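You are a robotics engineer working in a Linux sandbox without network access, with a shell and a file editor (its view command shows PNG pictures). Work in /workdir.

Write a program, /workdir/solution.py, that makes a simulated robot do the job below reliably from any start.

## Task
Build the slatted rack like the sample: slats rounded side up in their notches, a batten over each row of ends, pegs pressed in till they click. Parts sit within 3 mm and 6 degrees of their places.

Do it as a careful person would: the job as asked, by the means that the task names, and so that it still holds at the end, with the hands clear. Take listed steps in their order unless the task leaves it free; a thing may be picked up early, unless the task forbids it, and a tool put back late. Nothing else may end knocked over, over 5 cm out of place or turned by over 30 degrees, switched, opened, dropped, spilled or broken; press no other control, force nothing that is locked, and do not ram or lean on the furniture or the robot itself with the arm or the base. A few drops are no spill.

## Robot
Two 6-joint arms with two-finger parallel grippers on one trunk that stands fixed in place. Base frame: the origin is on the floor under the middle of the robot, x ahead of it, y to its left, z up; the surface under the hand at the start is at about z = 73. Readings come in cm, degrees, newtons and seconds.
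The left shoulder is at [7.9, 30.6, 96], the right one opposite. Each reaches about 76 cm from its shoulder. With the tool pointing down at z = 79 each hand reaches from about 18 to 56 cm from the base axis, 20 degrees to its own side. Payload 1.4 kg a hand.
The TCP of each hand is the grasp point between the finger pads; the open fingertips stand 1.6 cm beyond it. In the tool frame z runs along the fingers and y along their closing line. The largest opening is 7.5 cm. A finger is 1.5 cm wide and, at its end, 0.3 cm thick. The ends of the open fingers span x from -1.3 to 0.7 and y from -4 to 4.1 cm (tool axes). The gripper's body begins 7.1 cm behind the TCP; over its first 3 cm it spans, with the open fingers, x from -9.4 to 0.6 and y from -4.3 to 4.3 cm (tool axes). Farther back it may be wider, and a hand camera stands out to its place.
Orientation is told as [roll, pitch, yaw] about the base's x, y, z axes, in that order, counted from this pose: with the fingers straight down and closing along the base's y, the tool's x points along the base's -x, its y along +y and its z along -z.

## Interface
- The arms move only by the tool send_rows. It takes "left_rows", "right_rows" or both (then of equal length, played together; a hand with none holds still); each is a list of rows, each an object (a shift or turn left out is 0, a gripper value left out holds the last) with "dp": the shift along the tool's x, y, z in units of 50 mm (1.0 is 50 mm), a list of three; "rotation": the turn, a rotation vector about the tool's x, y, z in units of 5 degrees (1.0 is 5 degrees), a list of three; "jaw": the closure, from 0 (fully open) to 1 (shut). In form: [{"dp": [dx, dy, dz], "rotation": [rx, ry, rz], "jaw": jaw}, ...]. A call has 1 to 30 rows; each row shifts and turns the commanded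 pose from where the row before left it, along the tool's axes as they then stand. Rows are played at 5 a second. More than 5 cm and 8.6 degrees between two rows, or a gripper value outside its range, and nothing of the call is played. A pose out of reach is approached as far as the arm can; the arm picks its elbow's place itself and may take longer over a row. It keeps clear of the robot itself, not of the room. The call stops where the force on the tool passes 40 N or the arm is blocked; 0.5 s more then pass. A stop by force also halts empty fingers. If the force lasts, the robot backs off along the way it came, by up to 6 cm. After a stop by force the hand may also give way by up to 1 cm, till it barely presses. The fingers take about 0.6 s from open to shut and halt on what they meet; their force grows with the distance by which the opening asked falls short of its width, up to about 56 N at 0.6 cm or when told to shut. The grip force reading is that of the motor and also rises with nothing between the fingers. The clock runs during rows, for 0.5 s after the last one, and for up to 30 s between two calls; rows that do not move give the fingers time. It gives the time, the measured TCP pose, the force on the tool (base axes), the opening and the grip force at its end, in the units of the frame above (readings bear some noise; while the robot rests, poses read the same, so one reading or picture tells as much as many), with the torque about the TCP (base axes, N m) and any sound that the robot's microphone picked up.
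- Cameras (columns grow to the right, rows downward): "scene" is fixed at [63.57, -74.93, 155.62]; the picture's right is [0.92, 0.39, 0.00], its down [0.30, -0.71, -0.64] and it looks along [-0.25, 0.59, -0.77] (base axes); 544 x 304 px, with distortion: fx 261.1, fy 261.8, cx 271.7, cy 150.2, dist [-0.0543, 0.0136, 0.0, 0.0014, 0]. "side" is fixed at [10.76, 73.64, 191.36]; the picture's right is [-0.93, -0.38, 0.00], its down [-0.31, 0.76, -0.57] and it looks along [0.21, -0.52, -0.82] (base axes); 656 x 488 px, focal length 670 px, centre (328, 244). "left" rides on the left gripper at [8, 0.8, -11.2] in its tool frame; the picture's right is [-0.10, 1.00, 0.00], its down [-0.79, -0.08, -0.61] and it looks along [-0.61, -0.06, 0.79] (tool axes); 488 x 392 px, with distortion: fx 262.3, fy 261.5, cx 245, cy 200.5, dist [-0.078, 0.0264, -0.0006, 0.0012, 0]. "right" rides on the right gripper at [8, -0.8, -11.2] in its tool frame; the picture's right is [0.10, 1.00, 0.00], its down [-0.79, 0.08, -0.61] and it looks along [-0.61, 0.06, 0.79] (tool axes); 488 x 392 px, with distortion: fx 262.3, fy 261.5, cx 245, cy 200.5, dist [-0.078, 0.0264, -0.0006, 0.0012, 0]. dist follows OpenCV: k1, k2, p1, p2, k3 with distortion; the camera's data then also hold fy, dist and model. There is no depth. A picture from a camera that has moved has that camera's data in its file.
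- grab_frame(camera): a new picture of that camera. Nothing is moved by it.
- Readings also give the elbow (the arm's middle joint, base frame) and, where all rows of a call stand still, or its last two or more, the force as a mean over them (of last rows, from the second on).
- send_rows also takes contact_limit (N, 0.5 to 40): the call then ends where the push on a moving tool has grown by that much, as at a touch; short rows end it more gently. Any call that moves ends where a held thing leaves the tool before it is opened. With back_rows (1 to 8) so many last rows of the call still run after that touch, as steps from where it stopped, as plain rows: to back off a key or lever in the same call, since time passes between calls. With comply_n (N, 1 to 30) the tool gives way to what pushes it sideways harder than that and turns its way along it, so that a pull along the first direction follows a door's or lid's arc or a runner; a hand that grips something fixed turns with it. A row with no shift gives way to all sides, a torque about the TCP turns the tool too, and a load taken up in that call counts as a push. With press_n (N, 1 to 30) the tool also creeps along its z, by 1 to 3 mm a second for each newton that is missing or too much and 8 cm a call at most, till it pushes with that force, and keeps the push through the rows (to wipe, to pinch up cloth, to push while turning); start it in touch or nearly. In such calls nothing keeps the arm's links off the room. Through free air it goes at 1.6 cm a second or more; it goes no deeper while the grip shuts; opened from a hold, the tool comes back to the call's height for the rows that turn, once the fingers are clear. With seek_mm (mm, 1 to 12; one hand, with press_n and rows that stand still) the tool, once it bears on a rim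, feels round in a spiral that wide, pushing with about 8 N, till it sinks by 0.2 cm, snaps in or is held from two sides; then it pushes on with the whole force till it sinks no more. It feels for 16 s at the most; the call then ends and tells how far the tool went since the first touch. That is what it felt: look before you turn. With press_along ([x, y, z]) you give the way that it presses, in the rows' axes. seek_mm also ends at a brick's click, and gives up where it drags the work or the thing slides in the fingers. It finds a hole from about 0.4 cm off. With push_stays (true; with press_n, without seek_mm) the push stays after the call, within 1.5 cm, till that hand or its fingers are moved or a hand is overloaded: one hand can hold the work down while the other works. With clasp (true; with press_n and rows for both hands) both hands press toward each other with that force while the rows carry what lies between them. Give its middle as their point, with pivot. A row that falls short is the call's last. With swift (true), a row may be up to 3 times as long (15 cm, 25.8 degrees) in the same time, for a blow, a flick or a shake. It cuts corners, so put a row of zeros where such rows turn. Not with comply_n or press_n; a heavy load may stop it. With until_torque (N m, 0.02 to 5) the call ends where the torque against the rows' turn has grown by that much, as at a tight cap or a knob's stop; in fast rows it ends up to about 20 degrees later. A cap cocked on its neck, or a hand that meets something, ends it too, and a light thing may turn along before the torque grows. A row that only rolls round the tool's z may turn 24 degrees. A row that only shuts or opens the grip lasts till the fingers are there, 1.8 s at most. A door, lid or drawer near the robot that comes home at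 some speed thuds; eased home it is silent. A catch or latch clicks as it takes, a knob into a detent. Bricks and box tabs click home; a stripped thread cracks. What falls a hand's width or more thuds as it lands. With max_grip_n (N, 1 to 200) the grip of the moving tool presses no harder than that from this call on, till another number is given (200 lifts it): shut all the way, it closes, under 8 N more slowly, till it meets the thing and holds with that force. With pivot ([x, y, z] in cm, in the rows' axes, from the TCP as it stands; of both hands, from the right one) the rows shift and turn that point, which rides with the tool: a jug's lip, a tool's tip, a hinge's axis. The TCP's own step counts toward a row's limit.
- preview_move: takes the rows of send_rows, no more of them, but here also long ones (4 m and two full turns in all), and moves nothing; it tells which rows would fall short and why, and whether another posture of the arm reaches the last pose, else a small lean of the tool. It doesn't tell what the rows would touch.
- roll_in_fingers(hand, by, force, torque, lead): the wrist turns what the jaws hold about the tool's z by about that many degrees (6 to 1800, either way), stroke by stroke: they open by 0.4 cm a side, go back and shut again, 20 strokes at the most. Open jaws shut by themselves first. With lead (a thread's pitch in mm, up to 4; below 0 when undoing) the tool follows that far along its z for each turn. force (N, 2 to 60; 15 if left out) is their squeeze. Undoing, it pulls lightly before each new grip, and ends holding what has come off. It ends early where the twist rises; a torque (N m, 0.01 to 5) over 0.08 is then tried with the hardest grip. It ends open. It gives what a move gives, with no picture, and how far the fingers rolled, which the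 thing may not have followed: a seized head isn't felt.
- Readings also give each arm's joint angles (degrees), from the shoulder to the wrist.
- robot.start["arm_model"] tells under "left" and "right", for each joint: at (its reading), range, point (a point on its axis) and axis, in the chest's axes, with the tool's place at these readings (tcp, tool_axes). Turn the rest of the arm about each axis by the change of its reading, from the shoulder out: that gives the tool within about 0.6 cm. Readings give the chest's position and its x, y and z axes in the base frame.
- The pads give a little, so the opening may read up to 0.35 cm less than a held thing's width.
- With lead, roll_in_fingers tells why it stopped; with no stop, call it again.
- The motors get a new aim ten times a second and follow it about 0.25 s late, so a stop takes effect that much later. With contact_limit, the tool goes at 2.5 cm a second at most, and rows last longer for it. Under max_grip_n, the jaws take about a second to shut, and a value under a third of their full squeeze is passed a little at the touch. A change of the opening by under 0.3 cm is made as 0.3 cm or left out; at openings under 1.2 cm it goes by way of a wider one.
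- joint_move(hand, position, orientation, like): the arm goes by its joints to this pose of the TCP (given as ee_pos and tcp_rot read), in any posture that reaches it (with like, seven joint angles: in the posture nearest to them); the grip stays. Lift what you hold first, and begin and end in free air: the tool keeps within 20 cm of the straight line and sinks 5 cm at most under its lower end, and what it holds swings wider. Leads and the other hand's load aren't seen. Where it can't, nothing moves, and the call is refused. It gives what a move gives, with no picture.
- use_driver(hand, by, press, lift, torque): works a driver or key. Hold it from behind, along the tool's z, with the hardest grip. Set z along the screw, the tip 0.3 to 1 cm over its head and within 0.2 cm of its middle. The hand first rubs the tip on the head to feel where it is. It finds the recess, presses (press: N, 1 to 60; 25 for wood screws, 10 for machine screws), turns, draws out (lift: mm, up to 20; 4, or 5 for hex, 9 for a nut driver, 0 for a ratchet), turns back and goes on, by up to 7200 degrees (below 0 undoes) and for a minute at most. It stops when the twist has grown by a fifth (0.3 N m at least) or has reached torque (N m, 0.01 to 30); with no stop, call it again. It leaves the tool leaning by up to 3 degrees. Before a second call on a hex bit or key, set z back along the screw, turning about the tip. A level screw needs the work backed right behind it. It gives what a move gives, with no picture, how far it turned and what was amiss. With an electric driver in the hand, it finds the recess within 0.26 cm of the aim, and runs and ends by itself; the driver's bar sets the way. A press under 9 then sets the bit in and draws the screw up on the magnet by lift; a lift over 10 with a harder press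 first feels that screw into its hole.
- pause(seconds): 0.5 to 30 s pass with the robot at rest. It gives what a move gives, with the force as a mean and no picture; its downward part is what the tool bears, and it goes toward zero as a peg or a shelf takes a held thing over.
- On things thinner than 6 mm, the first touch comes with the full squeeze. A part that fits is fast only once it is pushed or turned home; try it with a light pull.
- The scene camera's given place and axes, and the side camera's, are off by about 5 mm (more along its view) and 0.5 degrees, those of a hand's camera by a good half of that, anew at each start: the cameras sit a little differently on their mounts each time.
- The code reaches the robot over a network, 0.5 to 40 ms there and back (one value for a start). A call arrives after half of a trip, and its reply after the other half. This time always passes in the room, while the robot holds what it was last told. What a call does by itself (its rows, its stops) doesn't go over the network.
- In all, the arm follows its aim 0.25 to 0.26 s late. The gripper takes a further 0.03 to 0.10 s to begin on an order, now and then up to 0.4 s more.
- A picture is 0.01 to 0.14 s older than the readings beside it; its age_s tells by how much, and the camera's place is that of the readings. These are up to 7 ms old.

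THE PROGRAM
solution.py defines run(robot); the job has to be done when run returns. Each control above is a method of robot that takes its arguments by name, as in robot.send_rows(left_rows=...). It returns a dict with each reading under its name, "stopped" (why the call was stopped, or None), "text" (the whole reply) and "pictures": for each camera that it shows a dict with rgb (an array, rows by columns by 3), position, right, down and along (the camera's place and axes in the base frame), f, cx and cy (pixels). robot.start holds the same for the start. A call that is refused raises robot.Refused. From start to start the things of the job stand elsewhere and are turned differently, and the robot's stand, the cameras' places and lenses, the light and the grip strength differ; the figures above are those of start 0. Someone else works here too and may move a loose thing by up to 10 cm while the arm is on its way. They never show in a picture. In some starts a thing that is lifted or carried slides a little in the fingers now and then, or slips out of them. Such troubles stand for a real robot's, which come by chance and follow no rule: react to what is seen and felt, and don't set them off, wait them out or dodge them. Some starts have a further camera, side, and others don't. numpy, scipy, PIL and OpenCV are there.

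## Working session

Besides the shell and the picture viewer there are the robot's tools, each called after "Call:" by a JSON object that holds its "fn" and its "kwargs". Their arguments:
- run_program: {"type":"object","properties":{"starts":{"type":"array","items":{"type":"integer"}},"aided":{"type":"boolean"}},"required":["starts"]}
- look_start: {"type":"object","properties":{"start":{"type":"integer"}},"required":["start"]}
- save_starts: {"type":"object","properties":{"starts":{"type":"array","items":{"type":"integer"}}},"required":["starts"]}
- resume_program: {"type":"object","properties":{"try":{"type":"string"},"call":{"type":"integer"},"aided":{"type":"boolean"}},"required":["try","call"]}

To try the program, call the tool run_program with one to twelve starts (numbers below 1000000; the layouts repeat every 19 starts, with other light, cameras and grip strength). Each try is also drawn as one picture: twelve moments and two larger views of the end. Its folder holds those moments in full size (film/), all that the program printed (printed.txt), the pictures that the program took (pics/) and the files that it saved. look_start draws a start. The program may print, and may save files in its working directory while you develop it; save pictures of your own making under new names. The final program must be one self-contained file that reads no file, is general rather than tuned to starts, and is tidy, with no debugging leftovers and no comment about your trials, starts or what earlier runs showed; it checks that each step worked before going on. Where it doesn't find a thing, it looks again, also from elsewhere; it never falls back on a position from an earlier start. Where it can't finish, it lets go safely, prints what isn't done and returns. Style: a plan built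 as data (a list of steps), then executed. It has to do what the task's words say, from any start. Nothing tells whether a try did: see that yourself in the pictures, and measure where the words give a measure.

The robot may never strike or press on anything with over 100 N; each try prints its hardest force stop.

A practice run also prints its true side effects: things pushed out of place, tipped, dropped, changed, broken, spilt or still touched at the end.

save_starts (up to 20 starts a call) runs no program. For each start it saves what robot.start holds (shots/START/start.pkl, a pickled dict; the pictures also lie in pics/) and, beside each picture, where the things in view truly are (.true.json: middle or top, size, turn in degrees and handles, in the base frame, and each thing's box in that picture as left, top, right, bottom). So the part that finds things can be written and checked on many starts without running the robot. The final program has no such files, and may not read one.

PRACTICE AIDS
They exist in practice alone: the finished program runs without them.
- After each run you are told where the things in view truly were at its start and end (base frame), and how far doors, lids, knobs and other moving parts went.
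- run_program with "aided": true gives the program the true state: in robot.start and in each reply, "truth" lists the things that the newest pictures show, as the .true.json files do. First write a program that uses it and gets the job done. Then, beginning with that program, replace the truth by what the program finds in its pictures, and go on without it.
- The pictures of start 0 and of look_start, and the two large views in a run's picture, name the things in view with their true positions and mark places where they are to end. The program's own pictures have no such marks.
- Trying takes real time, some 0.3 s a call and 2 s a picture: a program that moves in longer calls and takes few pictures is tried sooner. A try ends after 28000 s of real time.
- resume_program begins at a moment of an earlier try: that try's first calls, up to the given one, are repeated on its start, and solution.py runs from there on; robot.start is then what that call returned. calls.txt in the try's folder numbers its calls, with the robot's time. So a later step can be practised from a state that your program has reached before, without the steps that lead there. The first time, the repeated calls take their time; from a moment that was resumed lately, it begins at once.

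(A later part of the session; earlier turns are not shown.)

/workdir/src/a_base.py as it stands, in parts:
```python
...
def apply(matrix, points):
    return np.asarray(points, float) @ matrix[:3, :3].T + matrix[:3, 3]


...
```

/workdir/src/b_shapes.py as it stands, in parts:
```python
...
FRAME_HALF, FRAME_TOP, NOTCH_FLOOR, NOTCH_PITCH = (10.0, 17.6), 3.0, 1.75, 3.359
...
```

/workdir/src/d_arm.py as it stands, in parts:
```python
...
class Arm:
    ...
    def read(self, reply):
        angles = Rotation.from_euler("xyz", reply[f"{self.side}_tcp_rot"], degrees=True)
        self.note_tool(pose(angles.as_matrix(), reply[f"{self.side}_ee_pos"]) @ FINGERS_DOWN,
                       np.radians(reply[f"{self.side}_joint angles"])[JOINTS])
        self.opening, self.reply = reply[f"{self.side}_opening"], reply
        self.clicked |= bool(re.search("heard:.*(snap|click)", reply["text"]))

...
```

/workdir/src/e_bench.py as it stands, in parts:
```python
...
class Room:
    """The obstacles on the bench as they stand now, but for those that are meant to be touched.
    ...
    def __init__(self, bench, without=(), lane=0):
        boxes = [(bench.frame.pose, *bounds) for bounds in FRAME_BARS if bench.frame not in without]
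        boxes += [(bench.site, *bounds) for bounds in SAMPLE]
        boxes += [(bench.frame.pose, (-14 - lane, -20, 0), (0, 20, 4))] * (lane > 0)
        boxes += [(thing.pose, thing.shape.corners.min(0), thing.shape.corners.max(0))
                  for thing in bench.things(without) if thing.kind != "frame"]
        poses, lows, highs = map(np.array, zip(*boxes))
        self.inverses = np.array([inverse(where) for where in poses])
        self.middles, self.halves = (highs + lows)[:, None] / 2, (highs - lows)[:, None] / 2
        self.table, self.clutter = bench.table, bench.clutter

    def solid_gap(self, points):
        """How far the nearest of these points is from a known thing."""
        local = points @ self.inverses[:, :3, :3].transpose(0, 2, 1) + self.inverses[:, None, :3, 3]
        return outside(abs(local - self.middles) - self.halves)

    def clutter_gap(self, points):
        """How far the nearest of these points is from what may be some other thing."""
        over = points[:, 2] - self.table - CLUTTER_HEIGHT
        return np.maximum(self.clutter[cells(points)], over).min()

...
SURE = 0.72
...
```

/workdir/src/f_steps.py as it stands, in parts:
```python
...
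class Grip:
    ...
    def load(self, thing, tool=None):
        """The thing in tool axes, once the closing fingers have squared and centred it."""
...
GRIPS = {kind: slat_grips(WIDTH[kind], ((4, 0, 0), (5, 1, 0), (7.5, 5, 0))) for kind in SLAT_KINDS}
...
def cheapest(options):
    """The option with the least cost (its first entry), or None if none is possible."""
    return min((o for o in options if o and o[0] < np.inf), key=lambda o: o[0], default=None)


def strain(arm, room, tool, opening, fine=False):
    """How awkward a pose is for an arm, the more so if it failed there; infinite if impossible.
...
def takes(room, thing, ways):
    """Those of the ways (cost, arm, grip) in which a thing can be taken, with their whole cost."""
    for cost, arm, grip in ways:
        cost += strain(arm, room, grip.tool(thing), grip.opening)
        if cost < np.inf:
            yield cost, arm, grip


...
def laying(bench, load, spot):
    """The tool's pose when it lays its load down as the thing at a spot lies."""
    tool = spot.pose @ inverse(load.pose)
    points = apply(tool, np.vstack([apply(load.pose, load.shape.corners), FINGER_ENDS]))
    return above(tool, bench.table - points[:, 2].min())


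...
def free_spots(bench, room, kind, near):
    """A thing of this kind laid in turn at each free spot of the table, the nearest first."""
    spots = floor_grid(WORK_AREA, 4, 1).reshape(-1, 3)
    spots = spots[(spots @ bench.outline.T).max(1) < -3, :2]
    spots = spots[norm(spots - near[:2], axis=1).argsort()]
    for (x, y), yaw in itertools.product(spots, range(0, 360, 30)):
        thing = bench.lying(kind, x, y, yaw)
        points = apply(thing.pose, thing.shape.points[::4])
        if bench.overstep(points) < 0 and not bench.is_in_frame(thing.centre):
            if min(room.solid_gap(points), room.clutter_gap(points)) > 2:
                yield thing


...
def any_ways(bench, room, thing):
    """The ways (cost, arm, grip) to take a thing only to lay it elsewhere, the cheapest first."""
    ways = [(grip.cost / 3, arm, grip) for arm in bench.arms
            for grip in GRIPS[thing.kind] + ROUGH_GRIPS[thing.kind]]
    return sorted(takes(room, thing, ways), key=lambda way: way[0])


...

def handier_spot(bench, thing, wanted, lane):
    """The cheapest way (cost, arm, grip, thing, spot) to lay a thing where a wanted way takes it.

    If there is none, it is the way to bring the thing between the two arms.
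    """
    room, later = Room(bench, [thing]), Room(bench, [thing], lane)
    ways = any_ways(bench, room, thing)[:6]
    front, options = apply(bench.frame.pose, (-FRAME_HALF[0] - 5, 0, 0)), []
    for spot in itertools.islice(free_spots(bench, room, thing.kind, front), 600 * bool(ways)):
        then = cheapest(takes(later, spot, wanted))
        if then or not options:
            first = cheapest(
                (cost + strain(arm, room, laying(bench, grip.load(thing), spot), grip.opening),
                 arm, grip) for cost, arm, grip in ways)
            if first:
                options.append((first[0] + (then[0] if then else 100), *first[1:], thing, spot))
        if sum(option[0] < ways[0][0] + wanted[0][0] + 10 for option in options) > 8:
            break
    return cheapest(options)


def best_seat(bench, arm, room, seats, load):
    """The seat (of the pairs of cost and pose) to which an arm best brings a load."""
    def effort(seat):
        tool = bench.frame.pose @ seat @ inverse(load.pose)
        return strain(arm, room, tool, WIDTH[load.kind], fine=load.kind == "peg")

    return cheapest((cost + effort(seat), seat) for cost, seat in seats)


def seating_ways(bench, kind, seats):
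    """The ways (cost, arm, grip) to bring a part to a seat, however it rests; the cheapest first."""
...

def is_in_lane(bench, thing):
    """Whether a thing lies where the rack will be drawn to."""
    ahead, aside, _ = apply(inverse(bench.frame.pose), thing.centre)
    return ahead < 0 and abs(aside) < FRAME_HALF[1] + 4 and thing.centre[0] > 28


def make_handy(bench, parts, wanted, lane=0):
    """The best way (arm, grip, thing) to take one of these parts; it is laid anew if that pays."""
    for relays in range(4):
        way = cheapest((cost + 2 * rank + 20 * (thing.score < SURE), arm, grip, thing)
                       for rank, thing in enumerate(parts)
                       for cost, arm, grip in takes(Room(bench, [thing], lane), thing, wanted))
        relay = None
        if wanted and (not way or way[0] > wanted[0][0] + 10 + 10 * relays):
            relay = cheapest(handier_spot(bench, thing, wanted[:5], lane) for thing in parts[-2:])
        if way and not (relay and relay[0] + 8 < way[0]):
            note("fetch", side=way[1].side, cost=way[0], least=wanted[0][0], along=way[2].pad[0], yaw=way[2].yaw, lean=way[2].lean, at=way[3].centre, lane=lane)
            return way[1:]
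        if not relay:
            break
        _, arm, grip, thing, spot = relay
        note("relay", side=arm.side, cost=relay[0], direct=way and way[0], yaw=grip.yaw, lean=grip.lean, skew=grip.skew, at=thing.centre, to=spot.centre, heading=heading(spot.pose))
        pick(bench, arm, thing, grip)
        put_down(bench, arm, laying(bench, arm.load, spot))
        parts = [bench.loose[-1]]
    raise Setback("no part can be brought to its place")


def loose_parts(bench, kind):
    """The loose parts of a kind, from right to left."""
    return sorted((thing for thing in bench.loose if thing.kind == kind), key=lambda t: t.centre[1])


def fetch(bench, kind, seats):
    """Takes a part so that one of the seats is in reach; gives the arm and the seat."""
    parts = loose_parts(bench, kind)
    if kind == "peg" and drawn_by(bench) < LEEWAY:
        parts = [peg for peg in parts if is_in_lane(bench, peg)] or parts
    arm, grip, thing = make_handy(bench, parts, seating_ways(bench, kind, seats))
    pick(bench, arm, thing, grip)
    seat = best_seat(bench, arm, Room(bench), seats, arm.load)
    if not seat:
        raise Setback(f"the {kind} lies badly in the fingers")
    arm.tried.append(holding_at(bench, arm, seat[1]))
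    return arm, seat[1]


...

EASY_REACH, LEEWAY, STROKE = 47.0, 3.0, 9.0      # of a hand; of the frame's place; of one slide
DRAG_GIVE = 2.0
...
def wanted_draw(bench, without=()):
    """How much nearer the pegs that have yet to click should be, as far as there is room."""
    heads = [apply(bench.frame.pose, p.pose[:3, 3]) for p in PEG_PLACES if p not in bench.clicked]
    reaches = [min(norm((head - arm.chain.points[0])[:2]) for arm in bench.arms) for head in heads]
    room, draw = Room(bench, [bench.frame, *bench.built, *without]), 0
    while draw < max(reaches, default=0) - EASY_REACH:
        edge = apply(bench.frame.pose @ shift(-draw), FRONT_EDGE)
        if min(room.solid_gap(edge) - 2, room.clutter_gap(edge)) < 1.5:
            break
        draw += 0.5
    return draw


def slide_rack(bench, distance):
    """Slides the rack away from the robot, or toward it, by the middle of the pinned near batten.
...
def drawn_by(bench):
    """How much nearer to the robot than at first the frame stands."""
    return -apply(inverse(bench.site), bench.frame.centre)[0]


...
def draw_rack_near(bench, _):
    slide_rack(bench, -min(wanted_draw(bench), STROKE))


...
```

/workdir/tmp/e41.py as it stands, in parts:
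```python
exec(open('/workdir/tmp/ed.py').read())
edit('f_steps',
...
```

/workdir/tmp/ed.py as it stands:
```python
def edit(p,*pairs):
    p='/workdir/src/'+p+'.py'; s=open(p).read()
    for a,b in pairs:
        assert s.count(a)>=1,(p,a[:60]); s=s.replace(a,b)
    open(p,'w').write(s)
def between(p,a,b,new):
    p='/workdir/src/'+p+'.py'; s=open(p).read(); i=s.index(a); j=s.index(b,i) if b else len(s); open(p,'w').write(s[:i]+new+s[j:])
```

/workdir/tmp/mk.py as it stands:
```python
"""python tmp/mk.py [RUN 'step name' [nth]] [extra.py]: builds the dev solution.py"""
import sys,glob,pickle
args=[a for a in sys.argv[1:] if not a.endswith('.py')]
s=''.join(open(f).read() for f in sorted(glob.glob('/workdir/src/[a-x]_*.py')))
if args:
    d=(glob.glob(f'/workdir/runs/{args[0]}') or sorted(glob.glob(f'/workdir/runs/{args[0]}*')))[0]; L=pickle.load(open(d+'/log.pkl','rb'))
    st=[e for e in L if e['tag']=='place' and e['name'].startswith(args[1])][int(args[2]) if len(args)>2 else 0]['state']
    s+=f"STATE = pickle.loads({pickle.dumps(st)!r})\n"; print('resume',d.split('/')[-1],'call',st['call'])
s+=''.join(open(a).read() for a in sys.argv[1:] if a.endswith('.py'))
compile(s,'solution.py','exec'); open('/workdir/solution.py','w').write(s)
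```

```bash
cd /workdir && cat > tmp/e1.py <<'EOF'
exec(open('/workdir/tmp/ed.py').read())
edit('e_bench',('(-14 - lane, -20, 0), (0, 20, 4))]','(-11 - lane, -18.6, 0), (0, 18.6, 5))]'))
between('f_steps','def is_in_lane(','def make_handy(','')
edit('f_steps',
('''    for relays in range(4):
        way = cheapest((cost + 2 * rank + 20 * (thing.score < SURE), arm, grip, thing)
                       for rank, thing in enumerate(parts)
                       for cost, arm, grip in takes(Room(bench, [thing], lane), thing, wanted))
        relay = None
''','''    def direct_ways(rank, thing):
        room = Room(bench, [thing], lane)
        if not lane or room.solid_gap(apply(thing.pose, thing.shape.corners)) > 1.2:
            for cost, arm, grip in takes(room, thing, wanted):
                yield cost + 2 * rank + 20 * (thing.score < SURE), arm, grip, thing

    for relays in range(4):
        way, relay = cheapest(way for part in enumerate(parts) for way in direct_ways(*part)), None
'''),
('''    parts = loose_parts(bench, kind)
    if kind == "peg" and drawn_by(bench) < LEEWAY:
        parts = [peg for peg in parts if is_in_lane(bench, peg)] or parts
    arm, grip, thing = make_handy(bench, parts, seating_ways(bench, kind, seats))
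''','''    arm, grip, thing = make_handy(bench, loose_parts(bench, kind), seating_ways(bench, kind, seats))
'''),
('free_spots(bench, room, thing.kind, front), 600','free_spots(bench, later, thing.kind, front), 600'),
('if min(room.solid_gap(edge) - 2, room.clutter_gap(edge)) < 1.5:','if min(room.solid_gap(edge) - 0.5, room.clutter_gap(edge)) < 1.5:'),
)
EOF
python tmp/e1.py && OMP_NUM_THREADS=1 timeout 570 python tmp/dry.py
```

```text
0 (15): (3) (2) (0) r-30/2:32q132 r-30/6:27q76 [r-30,0/4] ~l-30/1 [r-10,0/1] ~r-39/0 (11) r-39/1:32q83 l-30/2:30q78 (11) 30s
1 (15): (9) (2) (2) (2) (2) r30/5:32q101 [r30,0/2] l-39/0:32q101 !!far left peg: no part can be brought to its place!! [r10,0/106] [r-10,0/101] [r10,0/101] [r30,0/102] !!far left peg: no part can be brought to its place!! [r38,0/106] [r-10,0/106] [r10,0/107] [r10,0/107] !!far left peg: no part can be brought to its place!! [r-10,0/107] [r25,0/109] [r25,0/111] [r30,0/114] 49s
2 (15): (4) (2) (2) r-30/2:25q135 r-39/7:25q66 [r-10,0/6] ~l-30/5 [r38,0/6] ~r-39/0 (11) r-39/1:30q71 l-30/6:31q89 (11) 31s
3 (15): (5) (2) (2) (1) r30/7:32q118 [r-10,0/4] r-39/2:26q67 [r25,0/32] ~l-30/2 [r25,0/6] ~r-39/0 (11) r-39/1:30q82 l-30/2:29q62 (11) 31s
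4 (15): (8) (2) (2) (2) (1) r30/5:32q102 [r10,0/1] l-39/0:28q108 [r30,0/13] ~l-39/0 [r30,0/2] ~r-39/0 (11) (9) r-39/1:32q97 l-39/1:30q82 (11) (10) 36s
5 (15): (8) (2) (2) (2) (1) r30/5:32q88 [r10,0/1] l-39/0:32q121 [r30,0/116] [l-39,0/0] ~l-39/0 [r-10,0/1] ~r-39/0 (11) r-39/1:28q68 l-39/1:28q79 (11) 36s
6 (15): (8) (2) (2) (2) (1) [r-10,0/1] r-39/0:32q115 [r-10,0/3] r-39/2:24q72 P10:29q74 [r30,0/2] ~l-39/0 [r10,0/2] ~r-39/0 (11) (7) r-39/1:32q93 l-39/1:30q79 (11) (8) 35s
7 (15): [l42,25/8] (4) (2) (2) r30/5:32q104 r-30/8:17q71 P10:32q102 [r-10,0/106] [r38,0/6] ~l-39/0 [r30,0/2] ~r-39/0 (9) r-39/1:28q76 l-39/1:30q66 (10) 30s
8 (15): (1) (1) r30/5:32q113 [r-10,0/2] r-39/1:28q72 [r-10,0/6] ~l-39/0 [r10,0/2] ~r-39/0 (11) r-39/1:32q87 l-39/1:29q66 (11) 26s
9 (15): (5) (2) (2) (1) r30/5:32q106 [r-10,0/1] l-39/0:32q120 [r-30,0/123] [l-10,0/1] ~l-39/0 [r-10,0/2] ~r-39/0 (11) r-39/1:30q70 l-39/1:28q74 (11) 35s
10 (15): [l22,0/1] r30/5:32q121 [r-10,0/5] l-39/0:32q142 [r-10,0/32] ~l-39/22 [r-10,0/1] ~r-39/0 (8) r-39/1:30q78 [r-10,0/6] l30/5:30q64 (10) 40s
11 (15): (8) (2) (2) (2) (1) r30/7:32q100 [r10,0/1] l-39/0:32q114 [l25,0/6] ~l-39/0 [r-10,0/1] ~r-39/0 (11) (6) r-39/1:30q80 l-39/1:31q86 (11) (7) 30s
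12 (15): [l42,25/22] (9) (2) (2) (2) (2) r30/7:32q90 l30/7:32q90 [l10,0/2] ~l-39/0 [r-10,0/1] ~r-39/0 (11) (6) r-39/1:31q73 l-39/1:31q73 (11) (7) 26s
13 (15): (8) (2) (2) (2) (1) r-30/4:32q121 r-39/6:24q72 P10:29q74 [r-10,0/101] [r38,0/22] ~l-39/16 [r10,0/1] ~r-39/0 (11) (7) r-39/1:32q93 l30/5:30q70 (11) (8) 30s
14 (15): (4) (2) (2) r-39/0:31q128 l30/5:32q119 [l10,0/3] ~l-39/0 [r-39,0/0] ~r-39/0 (11) r-39/1:29q72 l-39/1:31q83 (11) 28s
15 (15): (8) (2) (2) (2) (1) r-39/3:32q119 [r-10,0/1] l-39/0:32q109 !!far left peg: no part can be brought to its place!! [r-10,0/101] [r-39,0/100] [r-10,0/101] [r-10,0/101] [r10,0/102] [r38,0/22] ~l-39/16 [r-10,0/1] ~r-39/0 (11) (8) r-39/1:32q87 l30/5:29q63 (11) (9) 40s
16 (15): (1) (1) r-39/0:32q138 r-39/2:27q74 [l-30,0/0] ~l-39/0 ~r-39/1 (10) r-39/1:32q97 l-39/1:30q75 (11) 25s
17 (15): r-39/6:22q138 P10:32q102 [r-10,0/1] l-39/0:32q138 [r-10,0/9] ~l-39/4 [r-10,0/1] ~r-39/0 (8) r-39/1:30q66 l30/5:31q77 (9) 31s
18 (15): (4) (2) (2) r-39/1:30q132 r-30/4:20q62 P10:32q93 [l-10,0/1] ~l-39/0 ~r-39/0 (11) r-39/1:31q80 l-39/1:29q74 (11) 23s
```

```bash
cd /workdir && cat > tmp/e1.py <<'EOF'
exec(open('/workdir/tmp/ed.py').read())
edit('f_steps',
('''    while draw < max(reaches, default=0) - EASY_REACH:
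''','''    while draw < min(max(reaches, default=0) - EASY_REACH, STROKE - drawn_by(bench)):
'''),
('slide_rack(bench, -min(wanted_draw(bench), STROKE))','slide_rack(bench, -wanted_draw(bench))'),
('# of a hand; of the frame\'s place; of one slide','# of a hand; of the frame\'s place; of a slide'),
)
EOF
grep -n "STROKE - drawn_by" src/f_steps.py || python tmp/e1.py; grep -n "STROKE" src/*.py; OMP_NUM_THREADS=1 timeout 570 python tmp/dry.py
```

```text
src/f_steps.py:823:EASY_REACH, LEEWAY, STROKE = 47.0, 3.0, 9.0      # of a hand; of the frame's place; of a slide
src/f_steps.py:833:    while draw < min(max(reaches, default=0) - EASY_REACH, STROKE - drawn_by(bench)):
src/f_steps.py:877:    slide_rack(bench, min(drawn_by(bench) - 0.7, STROKE))
0 (15): (3) (2) (0) r-30/2:32q132 r-30/6:27q76 [r-30,0/4] ~l-30/1 [r-10,0/1] ~r-39/0 (11) r-39/1:32q83 l-30/2:30q78 (11) 33s
1 (15): (9) (2) (2) (2) (2) r30/5:32q101 [r30,0/2] l-39/0:32q101 [r25,0/6] ~l-39/0 [r-10,0/1] ~r-39/0 (11) r-39/1:27q74 l-39/2:26q61 (11) 33s
2 (15): (4) (2) (2) r-30/2:25q135 r-39/7:25q66 [r-10,0/6] ~l-30/5 [r38,0/6] ~r-39/0 (11) r-39/1:30q71 l-30/6:31q89 (11) 30s
3 (15): (5) (2) (2) (1) r30/7:32q118 [r-10,0/4] r-39/2:26q67 [r25,0/32] ~l-30/2 [r25,0/6] ~r-39/0 (11) r-39/1:30q82 l-30/2:29q62 (11) 34s
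4 (15): (8) (2) (2) (2) (1) r30/5:32q102 [r10,0/1] l-39/0:28q108 [r30,0/13] ~l-39/0 [r30,0/2] ~r-39/0 (11) r-39/1:28q62 l-39/1:27q78 (11) 32s
5 (15): (8) (2) (2) (2) (1) r30/5:32q88 [r10,0/1] l-39/0:32q121 [r30,0/116] [l-39,0/0] ~l-39/0 [r-10,0/1] ~r-39/0 (11) r-39/1:28q68 l-39/1:28q79 (11) 38s
6 (15): (8) (2) (2) (2) (1) [r-10,0/1] r-39/0:32q115 [r-10,0/3] r-39/2:24q72 P10:29q74 [r30,0/2] ~l-39/0 [r10,0/2] ~r-39/0 (11) r-39/1:28q64 l-39/1:27q67 (11) 34s
7 (15): [l42,25/8] (4) (2) (2) r30/5:32q104 r-30/8:17q71 P10:32q102 [r-10,0/106] [r38,0/6] ~l-39/0 [r30,0/2] ~r-39/0 (9) r-39/1:28q76 l-39/1:30q66 (10) 36s
8 (15): (1) (1) r30/5:32q113 [r-10,0/2] r-39/1:28q72 [r-10,0/6] ~l-39/0 [r10,0/2] ~r-39/0 (11) r-39/1:32q87 l-39/1:29q66 (11) 31s
9 (15): (5) (2) (2) (1) r30/5:32q106 [r-10,0/1] l-39/0:32q120 [r-30,0/123] [l-10,0/1] ~l-39/0 [r-10,0/2] ~r-39/0 (12) r-39/1:30q72 l-39/1:29q76 (11) 34s
10 (15): [l22,0/1] r30/5:32q121 [r-10,0/5] l-39/0:32q142 [r-10,0/32] ~l-39/22 [r-10,0/1] ~r-39/0 (8) r-39/1:30q78 [r-10,0/6] l30/5:30q64 (10) 42s
11 (15): (8) (2) (2) (2) (1) r30/7:32q100 [r10,0/1] l-39/0:32q114 [l25,0/6] ~l-39/0 [r-10,0/1] ~r-39/0 (11) r-39/1:27q75 l-39/1:28q62 (11) 30s
12 (15): [l42,25/22] (9) (2) (2) (2) (2) r30/7:32q90 l30/7:32q90 [l10,0/2] ~l-39/0 [r-10,0/1] ~r-39/0 (11) r-39/1:27q67 l-39/1:27q67 (11) 20s
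13 (15): (8) (2) (2) (2) (1) r-30/4:32q121 r-39/6:24q72 P10:29q74 [r-10,0/101] [r38,0/22] ~l-39/16 [r10,0/1] ~r-39/0 (11) r-39/1:28q64 l30/5:27q69 (11) 22s
14 (15): (4) (2) (2) r-39/0:31q128 l30/5:32q119 [l10,0/3] ~l-39/0 [r-39,0/0] ~r-39/0 (11) r-39/1:29q72 l-39/1:31q83 (11) 18s
15 (15): (8) (2) (2) (2) (1) r-39/3:32q119 [r-10,0/1] l-39/0:32q109 !!far left peg: no part can be brought to its place!! [r-10,0/101] [r-39,0/100] [r-10,0/101] [r-10,0/101] [r10,0/102] [r38,0/22] ~l-39/16 [r-10,0/1] ~r-39/0 (11) r-39/1:28q71 [l-10,0/2] l-39/1:27q76 (11) 32s
16 (15): (1) (1) r-39/0:32q138 r-39/2:27q74 [l-30,0/0] ~l-39/0 ~r-39/1 (10) r-39/1:32q97 l-39/1:30q75 (11) 16s
17 (15): r-39/6:22q138 P10:32q102 [r-10,0/1] l-39/0:32q138 [r-10,0/9] ~l-39/4 [r-10,0/1] ~r-39/0 (8) r-39/1:30q66 l30/5:31q77 (9) 21s
18 (15): (4) (2) (2) r-39/1:30q132 r-30/4:20q62 P10:32q93 [l-10,0/1] ~l-39/0 ~r-39/0 (12) r-39/1:31q82 l-39/1:29q76 (11) 16s
```

```bash
cd /workdir && cat > tmp/e1.py <<'EOF'
exec(open('/workdir/tmp/ed.py').read())
between('f_steps','def handier_spot(','def best_seat(','''def handier_spot(bench, thing, wanted, lane):
    """The cheapest way (cost, arm, grip, thing, spot) to lay a thing where a wanted way takes it.

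    The next best spot is one where the wanted arm can take it somehow, to lay it anew.
    """
    room, later = Room(bench, [thing]), Room(bench, [thing], lane)
    ways, options = any_ways(bench, room, thing)[:6], []
    somehow = [(wanted[0][0] + 25, wanted[0][1], grip) for grip in GRIPS[thing.kind]]
    front = apply(bench.frame.pose, (-FRAME_HALF[0] - 5, 0, 0))
    for spot in itertools.islice(free_spots(bench, room, thing.kind, front), 900 * bool(ways)):
        then = cheapest(takes(later, spot, wanted)) if later.thing_gap(spot) > 1.9 else None
        extras = [option[0] - ways[0][0] - wanted[0][0] for option in options]
        if not then and min(extras, default=np.inf) > 28:
            then = cheapest(takes(room, spot, somehow))
        first = then and cheapest(
            (cost + strain(arm, room, laying(bench, grip.load(thing), spot), grip.opening), arm, grip)
            for cost, arm, grip in ways)
        if first:
            options.append((first[0] + then[0], *first[1:], thing, spot))
        if sum(extra < 10 for extra in extras) > 8:
            break
    return cheapest(options)


''')
edit('f_steps',
('if not lane or room.solid_gap(apply(thing.pose, thing.shape.corners)) > 1.2:','if not lane or room.thing_gap(thing) > 1.2:'),
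('''            if min(room.solid_gap(points), room.clutter_gap(points)) > 2:
''','''            if min(room.thing_gap(thing), room.clutter_gap(points)) > 2:
'''))
edit('e_bench',('''    def clutter_gap(self, points):''','''    def thing_gap(self, thing):
        return self.solid_gap(apply(thing.pose, thing.shape.points[::4]))

    def clutter_gap(self, points):'''))
EOF
grep -q "def thing_gap" src/e_bench.py || python tmp/e1.py; OMP_NUM_THREADS=1 timeout 570 python tmp/dry.py | sed 's/ ([0-9])//g'
```

```text
0 (15): r-30/2:32q132 r-30/6:27q76 [r-30,0/4] ~l-30/1 [r-10,0/1] ~r-39/0 (11) r-39/1:32q83 l-30/2:30q78 (11) 22s
1 (15): r30/5:32q101 [r30,0/2] l-39/0:32q101 [r25,0/6] ~l-39/0 [r-10,0/1] ~r-39/0 (11) r-39/1:27q74 l-39/2:26q61 (11) 21s
2 (15): r-30/2:25q135 r-39/7:25q66 [r-10,0/6] ~l-30/5 [r38,0/6] ~r-39/0 (11) r-39/1:30q71 l-30/6:31q89 (11) 20s
3 (15): r30/7:32q118 [r-10,0/4] r-39/2:26q67 [r25,0/32] ~l-30/2 [r25,0/6] ~r-39/0 (11) r-39/1:30q82 l-30/2:29q62 (11) 24s
4 (15): r30/5:32q102 [r10,0/1] l-39/0:28q108 [r30,0/13] ~l-39/0 [r30,0/2] ~r-39/0 (11) r-39/1:28q62 l-39/1:27q78 (11) 29s
5 (15): r30/5:32q88 [r10,0/1] l-39/0:32q121 [r30,0/38] [l-10,0/1] ~l-39/0 [r-10,0/1] ~r-39/0 (11) r-39/1:28q68 l-39/1:28q79 (11) 29s
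6 (15): [r-10,0/1] r-39/0:32q115 [r-10,0/3] r-39/2:24q72 P10:29q74 [r30,0/2] ~l-39/0 [r10,0/2] ~r-39/0 (11) r-39/1:28q64 l-39/1:27q67 (11) 27s
7 (15): [l42,25/8] r30/5:32q104 r-30/8:17q71 P10:32q102 [r-10,0/26] [l-10,0/1] ~l-39/0 [r30,0/2] ~r-39/0 r-39/1:28q76 l-39/1:30q66 (10) 26s
8 (15): r30/5:32q113 [r-10,0/2] r-39/1:28q72 [r-10,0/6] ~l-39/0 [r10,0/2] ~r-39/0 (11) r-39/1:32q87 l-39/1:29q66 (11) 27s
9 (15): r30/5:32q106 [r-10,0/1] l-39/0:32q120 [r10,0/37] [r30,0/2] ~l-39/0 [r-10,0/2] ~r-39/0 (12) r-39/1:30q72 l-39/1:29q76 (11) 28s
10 (15): [l22,0/1] r30/5:32q121 [r-10,0/5] l-39/0:32q142 [r-10,0/32] ~l-39/22 [r-10,0/1] ~r-39/0 r-39/1:30q78 [r-10,0/6] l30/5:30q64 (10) 30s
11 (15): r30/7:32q100 [r10,0/1] l-39/0:32q114 [l25,0/6] ~l-39/0 [r-10,0/1] ~r-39/0 (11) r-39/1:27q75 l-39/1:28q62 (11) 30s
12 (15): [l42,25/22] r30/7:32q90 l30/7:32q90 [l10,0/2] ~l-39/0 [r-10,0/1] ~r-39/0 (11) r-39/1:27q67 l-39/1:27q67 (11) 27s
13 (15): r-30/4:32q121 r-39/6:24q72 P10:29q74 [r-10,0/26] [l10,0/1] ~l-39/0 [r10,0/1] ~r-39/0 (11) r-39/1:28q64 l-39/1:27q67 (11) 30s
14 (15): r-39/0:31q128 l30/5:32q119 [l10,0/3] ~l-39/0 [r-39,0/0] ~r-39/0 (11) r-39/1:29q72 l-39/1:31q83 (11) 26s
15 (15): r-39/3:32q119 [r-10,0/1] l-39/0:32q109 [r30,0/3] ~l-30/1 [r-10,0/1] ~r-39/0 (11) r-39/1:28q71 l-30/2:28q83 (11) 24s
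16 (15): r-39/0:32q138 r-39/2:27q74 [l-30,0/0] ~l-39/0 ~r-39/1 (10) r-39/1:32q97 l-39/1:30q75 (11) 18s
17 (15): r-39/6:22q138 P10:32q102 [r-10,0/1] l-39/0:32q138 [r-10,0/9] ~l-39/4 [r-10,0/1] ~r-39/0 r-39/1:30q66 l30/5:31q77 29s
18 (15): r-39/1:30q132 r-30/4:20q62 P10:32q93 [l-10,0/1] ~l-39/0 ~r-39/0 (12) r-39/1:31q82 l-39/1:29q76 (11) 24s
```

```bash
cd /workdir && cp -r src tmp/src_039 && python tmp/mk.py && python -c "import ast;ast.parse(open('solution.py').read())"
```

```text
(no output)
```

Call:
{"fn": "run_program", "kwargs": {"starts": [17,18,20,21,15,23], "aided": true}}

```text
start 17: the program ran to its end; ended at 1628 s after 956 calls; force stops 0; side effects: none; picture: runs/039_start17/film.png
truly, at the start (base frame, cm): notched rack frame middle [46.1, 8.4, 74.5], turned -92.0 degrees; wide green slat middle [36.1, 37.4, 73.6], turned -99.0 degrees; narrow pale slat middle [46.5, 53.3, 73.6], turned 83.0 degrees; narrow pale slat middle [35.4, 46.7, 73.6], turned 92.0 degrees; narrow pale slat middle [46.0, 42.6, 73.6], turned -91.0 degrees; wide green slat middle [44.4, -22.7, 73.6], turned -82.0 degrees; narrow pale slat middle [41.2, 30.6, 73.6], turned 97.0 degrees; narrow pale slat middle [46.4, -12.8, 73.6], turned -92.0 degrees; narrow pale slat middle [44.7, -17.0, 73.6], turned -90.0 degrees; wide green slat middle [42.1, -30.9, 73.6], turned 78.0 degrees; dark batten middle [26.5, 14.6, 73.5], turned -91.0 degrees; dark batten middle [31.1, 6.4, 73.5], turned -90.0 degrees; wooden peg middle [22.9, -32.6, 73.9], turned 135.0 degrees; wooden peg middle [23.3, -26.8, 73.9], turned 40.0 degrees; wooden peg middle [24.0, -21.7, 73.7], turned 70.0 degrees; wooden peg middle [21.2, -2.5, 73.7], turned -40.0 degrees
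truly, at the end (base frame, cm): notched rack frame middle [45.3, 18.4, 74.5], turned -105.0 degrees; wide green slat middle [48.6, 31.3, 75.4], turned -105.0 degrees; narrow pale slat middle [47.8, 28.1, 75.4], turned 75.0 degrees; narrow pale slat middle [46.9, 24.8, 75.4], turned 75.0 degrees; narrow pale slat middle [46.1, 21.6, 75.4], turned -105.0 degrees; wide green slat middle [45.3, 18.3, 75.4], turned -105.0 degrees; narrow pale slat middle [44.4, 15.1, 75.4], turned 75.0 degrees; narrow pale slat middle [43.6, 11.8, 75.4], turned -105.0 degrees; narrow pale slat middle [42.7, 8.6, 75.4], turned -105.0 degrees; wide green slat middle [41.8, 5.4, 75.4], turned 75.0 degrees; dark batten middle [31.4, 21.0, 75.5], turned -85.0 degrees; dark batten middle [53.4, 16.2, 76.6], turned -105.0 degrees; wooden peg middle [32.7, 4.9, 77.2], turned -106.0 degrees; wooden peg middle [23.3, -26.8, 73.9], turned 40.0 degrees; wooden peg middle [24.0, -21.7, 73.7], turned 70.0 degrees; wooden peg middle [26.2, 40.6, 73.7], turned -27.0 degrees
[stock 28: 15+0] | 132  peg does not go into frame's hole| [stock 152: 3+12] | 154  frame is not where it was| [stock 164: 3+12] | 166  frame is not where it was| [stock 176: 3+12] | 178  frame is not where it was| [stock 198: 3+12] | 200  frame is not where it was| [stock 220: 3+12] | 222  frame is not where it was| [stock 232: 3+12] | 234  frame is not where it was| [stock 254: 3+12] | 256  frame is not where it was| | 256 eg (near left peg), lay_out_peg (far left peg), la|

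start 18: the program ran to its end; ended at 2330 s after 1293 calls; force stops 0; side effects: none; picture: runs/039_start18/film.png
truly, at the start (base frame, cm): notched rack frame middle [52.2, 0.8, 74.5], turned -95.0 degrees; wide green slat middle [51.5, 27.5, 73.6], turned -89.0 degrees; narrow pale slat middle [33.3, 28.8, 73.6], turned 37.0 degrees; narrow pale slat middle [56.7, 39.5, 73.6], turned -88.0 degrees; narrow pale slat middle [51.0, 32.9, 73.6], turned -95.0 degrees; wide green slat middle [38.3, -34.3, 73.6], turned -2.0 degrees; narrow pale slat middle [55.1, 23.4, 73.6], turned 88.0 degrees; narrow pale slat middle [62.4, -31.5, 73.6], turned 75.0 degrees; narrow pale slat middle [55.5, -20.0, 73.6], turned 89.0 degrees; wide green slat middle [54.8, -44.5, 73.6], turned 71.0 degrees; dark batten middle [31.6, 1.8, 73.5], turned -90.0 degrees; dark batten middle [36.8, -2.3, 73.5], turned -92.0 degrees; wooden peg middle [26.1, -27.4, 73.9], turned -151.0 degrees; wooden peg middle [44.3, -31.4, 73.9], turned 176.0 degrees; wooden peg middle [31.1, -46.5, 73.7], turned -154.0 degrees; wooden peg middle [25.1, -6.0, 73.5], turned -179.0 degrees
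truly, at the end (base frame, cm): notched rack frame middle [50.7, 0.9, 74.5], turned -100.0 degrees; wide green slat middle [50.7, 0.9, 75.4], turned -100.0 degrees; narrow pale slat middle [51.3, 4.2, 75.4], turned 80.0 degrees; narrow pale slat middle [52.5, 10.8, 75.4], turned -100.0 degrees; narrow pale slat middle [51.9, 7.5, 75.4], turned -100.0 degrees; wide green slat middle [53.1, 14.1, 75.4], turned -100.0 degrees; narrow pale slat middle [50.1, -2.4, 75.4], turned 80.0 degrees; narrow pale slat middle [48.9, -9.0, 75.4], turned 80.0 degrees; narrow pale slat middle [49.5, -5.7, 75.4], turned 80.0 degrees; wide green slat middle [48.3, -12.3, 75.4], turned 80.0 degrees; dark batten middle [42.3, 2.4, 76.6], turned -100.0 degrees; dark batten middle [59.2, -0.6, 76.6], turned -100.0 degrees; wooden peg middle [56.3, -16.6, 76.4], turned -41.0 degrees; wooden peg middle [89.1, -71.6, 73.8], turned -40.0 degrees; wooden peg middle [39.4, -13.6, 76.4], turned -125.0 degrees; wooden peg middle [45.1, 18.5, 76.5], turned -116.0 degrees
[stock 18: 15+0] | 126  peg is not where it was| [stock 146: 2+13] | 148  peg is not where it was| [stock 168: 2+13] | 169  standing peg is not where it was| [stock 189: 2+13] | 190  standing peg is not where it was| [stock 210: 2+13] | 212  peg is not where it was| [stock 232: 2+13] | 239  left arm does not reach| [stock 259: 2+13] | 269  peg is not where it was| [stock 289: 1+14] | 293  fingers missed peg| [stock 313: 1+14] | 317  peg is not where it was| [stock 337: 1+14] | 340  peg is not where it was| [stock 360: 1+14] | 360  a standing peg lies where fingers cannot take it| [stock 380: 1+14] | 383  peg is not where it was| [stock 403: 0+14] | 404  no part can be brought to its place| [stock 424: 0+14] | 425  no part can be brought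 to its place| | 427 Not done: draw_rack_near (rack), set_peg (far left|

start 20: the program ran to its end; ended at 1392 s after 803 calls; force stops 0; side effects: none; picture: runs/039_start20/film.png
truly, at the start (base frame, cm): notched rack frame middle [58.3, 1.2, 74.5], turned -96.0 degrees; wide green slat middle [61.5, 27.9, 73.6], turned -89.0 degrees; narrow pale slat middle [56.1, 41.3, 73.6], turned -95.0 degrees; narrow pale slat middle [57.0, 37.0, 73.6], turned -86.0 degrees; narrow pale slat middle [58.3, 32.3, 73.6], turned -90.0 degrees; wide green slat middle [57.4, -31.2, 73.6], turned -92.0 degrees; narrow pale slat middle [59.1, 22.6, 73.6], turned -92.0 degrees; narrow pale slat middle [55.8, -20.5, 73.6], turned -95.0 degrees; narrow pale slat middle [59.3, -44.2, 73.6], turned 89.0 degrees; wide green slat middle [56.7, -38.2, 73.6], turned -83.0 degrees; dark batten middle [35.0, 10.0, 73.5], turned -89.0 degrees; dark batten middle [42.0, 1.2, 73.5], turned -94.0 degrees; wooden peg middle [31.5, -30.7, 73.9], turned -76.0 degrees; wooden peg middle [43.6, -37.2, 73.9], turned 29.0 degrees; wooden peg middle [44.0, -43.4, 73.7], turned -90.0 degrees; wooden peg middle [62.7, -26.7, 73.7], turned -161.0 degrees
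truly, at the end (base frame, cm): notched rack frame middle [57.2, 1.4, 74.5], turned -92.0 degrees; wide green slat middle [57.7, 14.8, 75.4], turned -92.0 degrees; narrow pale slat middle [57.6, 11.5, 75.4], turned -92.0 degrees; narrow pale slat middle [57.4, 4.8, 75.4], turned -92.0 degrees; narrow pale slat middle [57.5, 8.2, 75.4], turned -92.0 degrees; wide green slat middle [57.2, 1.5, 75.4], turned -92.0 degrees; narrow pale slat middle [57.1, -1.9, 75.4], turned -92.0 degrees; narrow pale slat middle [57.0, -5.2, 75.4], turned -92.0 degrees; narrow pale slat middle [56.8, -8.6, 75.4], turned 88.0 degrees; wide green slat middle [56.7, -11.9, 75.4], turned -92.0 degrees; dark batten middle [48.7, 1.8, 76.6], turned -92.0 degrees; dark batten middle [65.8, 1.2, 76.6], turned -92.0 degrees; wooden peg middle [48.0, -14.5, 76.3], turned -107.0 degrees; wooden peg middle [66.4, 17.4, 76.3], turned 108.0 degrees; wooden peg middle [65.2, -15.2, 76.3], turned -104.0 degrees; wooden peg middle [49.2, 18.1, 76.4], turned 134.0 degrees
[stock 18: 15+0] | 20  green slat is not where it was| [stock 30: 15+0] | 67  held thing left tool| [stock 77: 10+5] [stock 197: 0+15] | 197 The rack is built.|

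start 21: the program ran to its end; ended at 1579 s after 888 calls; force stops 0; side effects: none; picture: runs/039_start21/film.png
truly, at the start (base frame, cm): notched rack frame middle [51.5, 0.0, 74.5], turned -90.0 degrees; wide green slat middle [50.9, 26.4, 73.6], turned -90.0 degrees; narrow pale slat middle [56.3, 41.0, 73.6], turned -95.0 degrees; narrow pale slat middle [52.3, 36.2, 73.6], turned -89.0 degrees; narrow pale slat middle [54.2, 31.2, 73.6], turned -83.0 degrees; wide green slat middle [52.5, -31.7, 73.6], turned -89.0 degrees; narrow pale slat middle [51.8, 21.0, 73.6], turned -97.0 degrees; narrow pale slat middle [63.1, -20.5, 73.6], turned -92.0 degrees; narrow pale slat middle [53.7, -27.7, 73.6], turned -92.0 degrees; wide green slat middle [55.7, -35.6, 73.6], turned -90.0 degrees; dark batten middle [27.9, -17.3, 73.5], turned 93.0 degrees; dark batten middle [37.1, 14.2, 73.5], turned -94.0 degrees; wooden peg middle [40.0, -44.7, 73.9], turned 180.0 degrees; wooden peg middle [64.6, -41.4, 73.9], turned -62.0 degrees; wooden peg middle [34.6, -17.4, 73.7], turned -83.0 degrees; wooden peg middle [40.5, -36.7, 73.7], turned -31.0 degrees
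truly, at the end (base frame, cm): notched rack frame middle [49.8, 0.0, 74.5], turned -96.0 degrees; wide green slat middle [51.2, 13.3, 75.4], turned -96.0 degrees; narrow pale slat middle [50.9, 9.9, 75.4], turned -96.0 degrees; narrow pale slat middle [50.5, 6.6, 75.4], turned -96.0 degrees; narrow pale slat middle [50.2, 3.3, 75.4], turned -96.0 degrees; wide green slat middle [49.8, 0.0, 75.4], turned -96.0 degrees; narrow pale slat middle [49.5, -3.3, 75.4], turned -96.0 degrees; narrow pale slat middle [49.1, -6.7, 75.4], turned -96.0 degrees; narrow pale slat middle [48.7, -10.0, 75.4], turned -96.0 degrees; wide green slat middle [48.4, -13.3, 75.4], turned -96.0 degrees; dark batten middle [58.3, -0.9, 76.6], turned 84.0 degrees; dark batten middle [41.3, 0.8, 76.6], turned -96.0 degrees; wooden peg middle [60.0, 15.3, 76.4], turned 99.0 degrees; wooden peg middle [56.7, -17.1, 76.4], turned -63.0 degrees; wooden peg middle [39.6, -15.3, 76.4], turned -124.0 degrees; wooden peg middle [42.9, 17.1, 76.4], turned 115.0 degrees
[stock 18: 15+0] | 162  peg does not go into batten's hole| [stock 172: 2+13] [stock 204: 0+15] | 204 The rack is built.|

start 15: the program ran to its end; ended at 1943 s after 1076 calls; force stops 0; side effects: none; picture: runs/039_start15/film.png
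truly, at the start (base frame, cm): notched rack frame middle [56.8, -5.4, 74.5], turned -93.0 degrees; wide green slat middle [48.1, 22.3, 73.6], turned -95.0 degrees; narrow pale slat middle [55.4, 39.6, 73.6], turned -119.0 degrees; narrow pale slat middle [49.8, 30.7, 73.6], turned -91.0 degrees; narrow pale slat middle [63.5, 26.5, 73.6], turned -90.0 degrees; wide green slat middle [60.2, -38.3, 73.6], turned -103.0 degrees; narrow pale slat middle [57.7, 17.9, 73.6], turned -92.0 degrees; narrow pale slat middle [57.6, -28.2, 73.6], turned -93.0 degrees; narrow pale slat middle [56.5, -32.0, 73.6], turned -89.0 degrees; wide green slat middle [56.8, -46.9, 73.6], turned 98.0 degrees; dark batten middle [35.2, -0.3, 73.5], turned -92.0 degrees; dark batten middle [42.1, -8.8, 73.5], turned -87.0 degrees; wooden peg middle [42.6, -48.0, 73.9], turned -35.0 degrees; wooden peg middle [35.0, -48.5, 73.9], turned -91.0 degrees; wooden peg middle [46.0, -40.0, 73.7], turned 117.0 degrees; wooden peg middle [43.2, -32.0, 73.7], turned -31.0 degrees
truly, at the end (base frame, cm): notched rack frame middle [55.6, -4.8, 74.5], turned -96.0 degrees; wide green slat middle [55.6, -4.8, 75.4], turned -96.0 degrees; narrow pale slat middle [56.7, 5.2, 75.4], turned -96.0 degrees; narrow pale slat middle [56.3, 1.9, 75.4], turned -96.0 degrees; narrow pale slat middle [55.4, -8.1, 75.4], turned -96.0 degrees; wide green slat middle [54.3, -18.0, 75.4], turned -96.0 degrees; narrow pale slat middle [56.0, -1.4, 75.4], turned -96.0 degrees; narrow pale slat middle [55.0, -11.4, 75.4], turned -96.0 degrees; narrow pale slat middle [54.7, -14.8, 75.4], turned -96.0 degrees; wide green slat middle [57.0, 8.6, 75.4], turned 84.0 degrees; dark batten middle [47.2, -3.8, 76.6], turned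 -96.0 degrees; dark batten middle [64.2, -5.5, 76.6], turned -96.0 degrees; wooden peg middle [62.6, -21.8, 76.3], turned 175.0 degrees; wooden peg middle [45.5, -20.1, 76.3], turned -81.0 degrees; wooden peg middle [48.7, 12.3, 76.3], turned -140.0 degrees; wooden peg middle [65.8, 10.6, 76.3], turned 101.0 degrees
[stock 28: 15+0] | 29  green slat is not where it was| [stock 49: 15+0] | 72  held thing left tool| [stock 92: 12+3] | 177  peg lies badly in fingers| [stock 197: 4+11] | 219  right arm is held back| [stock 239: 2+13] | 242  peg is not where it was| [stock 262: 2+13] [stock 303: 0+15] | 303 The rack is built.|

start 23: the program ran to its end; ended at 1671 s after 945 calls; force stops 0; side effects: none; picture: runs/039_start23/film.png
truly, at the start (base frame, cm): notched rack frame middle [56.8, -9.3, 74.5], turned -91.0 degrees; wide green slat middle [47.4, 17.1, 73.6], turned 82.0 degrees; narrow pale slat middle [45.6, 31.5, 73.6], turned -83.0 degrees; narrow pale slat middle [52.8, 27.2, 73.6], turned -89.0 degrees; narrow pale slat middle [52.3, 23.7, 73.6], turned -90.0 degrees; wide green slat middle [69.0, -46.5, 73.6], turned -86.0 degrees; narrow pale slat middle [52.1, 11.8, 73.6], turned -96.0 degrees; narrow pale slat middle [54.2, -29.3, 73.6], turned -91.0 degrees; narrow pale slat middle [62.7, -40.1, 73.6], turned -97.0 degrees; wide green slat middle [40.8, -55.5, 73.6], turned 104.0 degrees; dark batten middle [32.9, -6.5, 73.5], turned -90.0 degrees; dark batten middle [38.6, -7.3, 73.5], turned -90.0 degrees; wooden peg middle [61.3, -55.3, 73.9], turned -93.0 degrees; wooden peg middle [34.6, -32.7, 73.9], turned -43.0 degrees; wooden peg middle [49.3, -47.6, 73.7], turned 130.0 degrees; wooden peg middle [56.0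, -49.5, 73.7], turned -36.0 degrees
truly, at the end (base frame, cm): notched rack frame middle [55.0, -9.3, 74.5], turned -94.0 degrees; wide green slat middle [55.8, 4.1, 75.4], turned 86.0 degrees; narrow pale slat middle [55.6, 0.7, 75.4], turned -94.0 degrees; narrow pale slat middle [55.4, -2.6, 75.4], turned -94.0 degrees; narrow pale slat middle [54.8, -12.6, 75.4], turned -94.0 degrees; wide green slat middle [55.0, -9.3, 75.4], turned -94.0 degrees; narrow pale slat middle [54.6, -16.0, 75.4], turned -93.0 degrees; narrow pale slat middle [55.2, -6.0, 75.4], turned -94.0 degrees; narrow pale slat middle [54.3, -19.3, 75.4], turned -93.0 degrees; wide green slat middle [54.1, -22.6, 75.4], turned 86.0 degrees; dark batten middle [46.5, -8.8, 76.6], turned -94.0 degrees; dark batten middle [63.5, -9.8, 76.6], turned -94.0 degrees; wooden peg middle [62.5, -26.1, 76.3], turned -155.0 degrees; wooden peg middle [47.4, 7.5, 76.4], turned 131.0 degrees; wooden peg middle [64.6, 6.5, 76.4], turned 160.0 degrees; wooden peg middle [45.4, -25.0, 76.4], turned -55.0 degrees
[stock 28: 15+0] | 66  pale slat is not where it was| [stock 86: 10+5] | 146  right arm does not reach| [stock 156: 4+11] | 161  peg lies badly in fingers| [stock 181: 4+11] [stock 239: 0+15] | 239 The rack is built.|
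```

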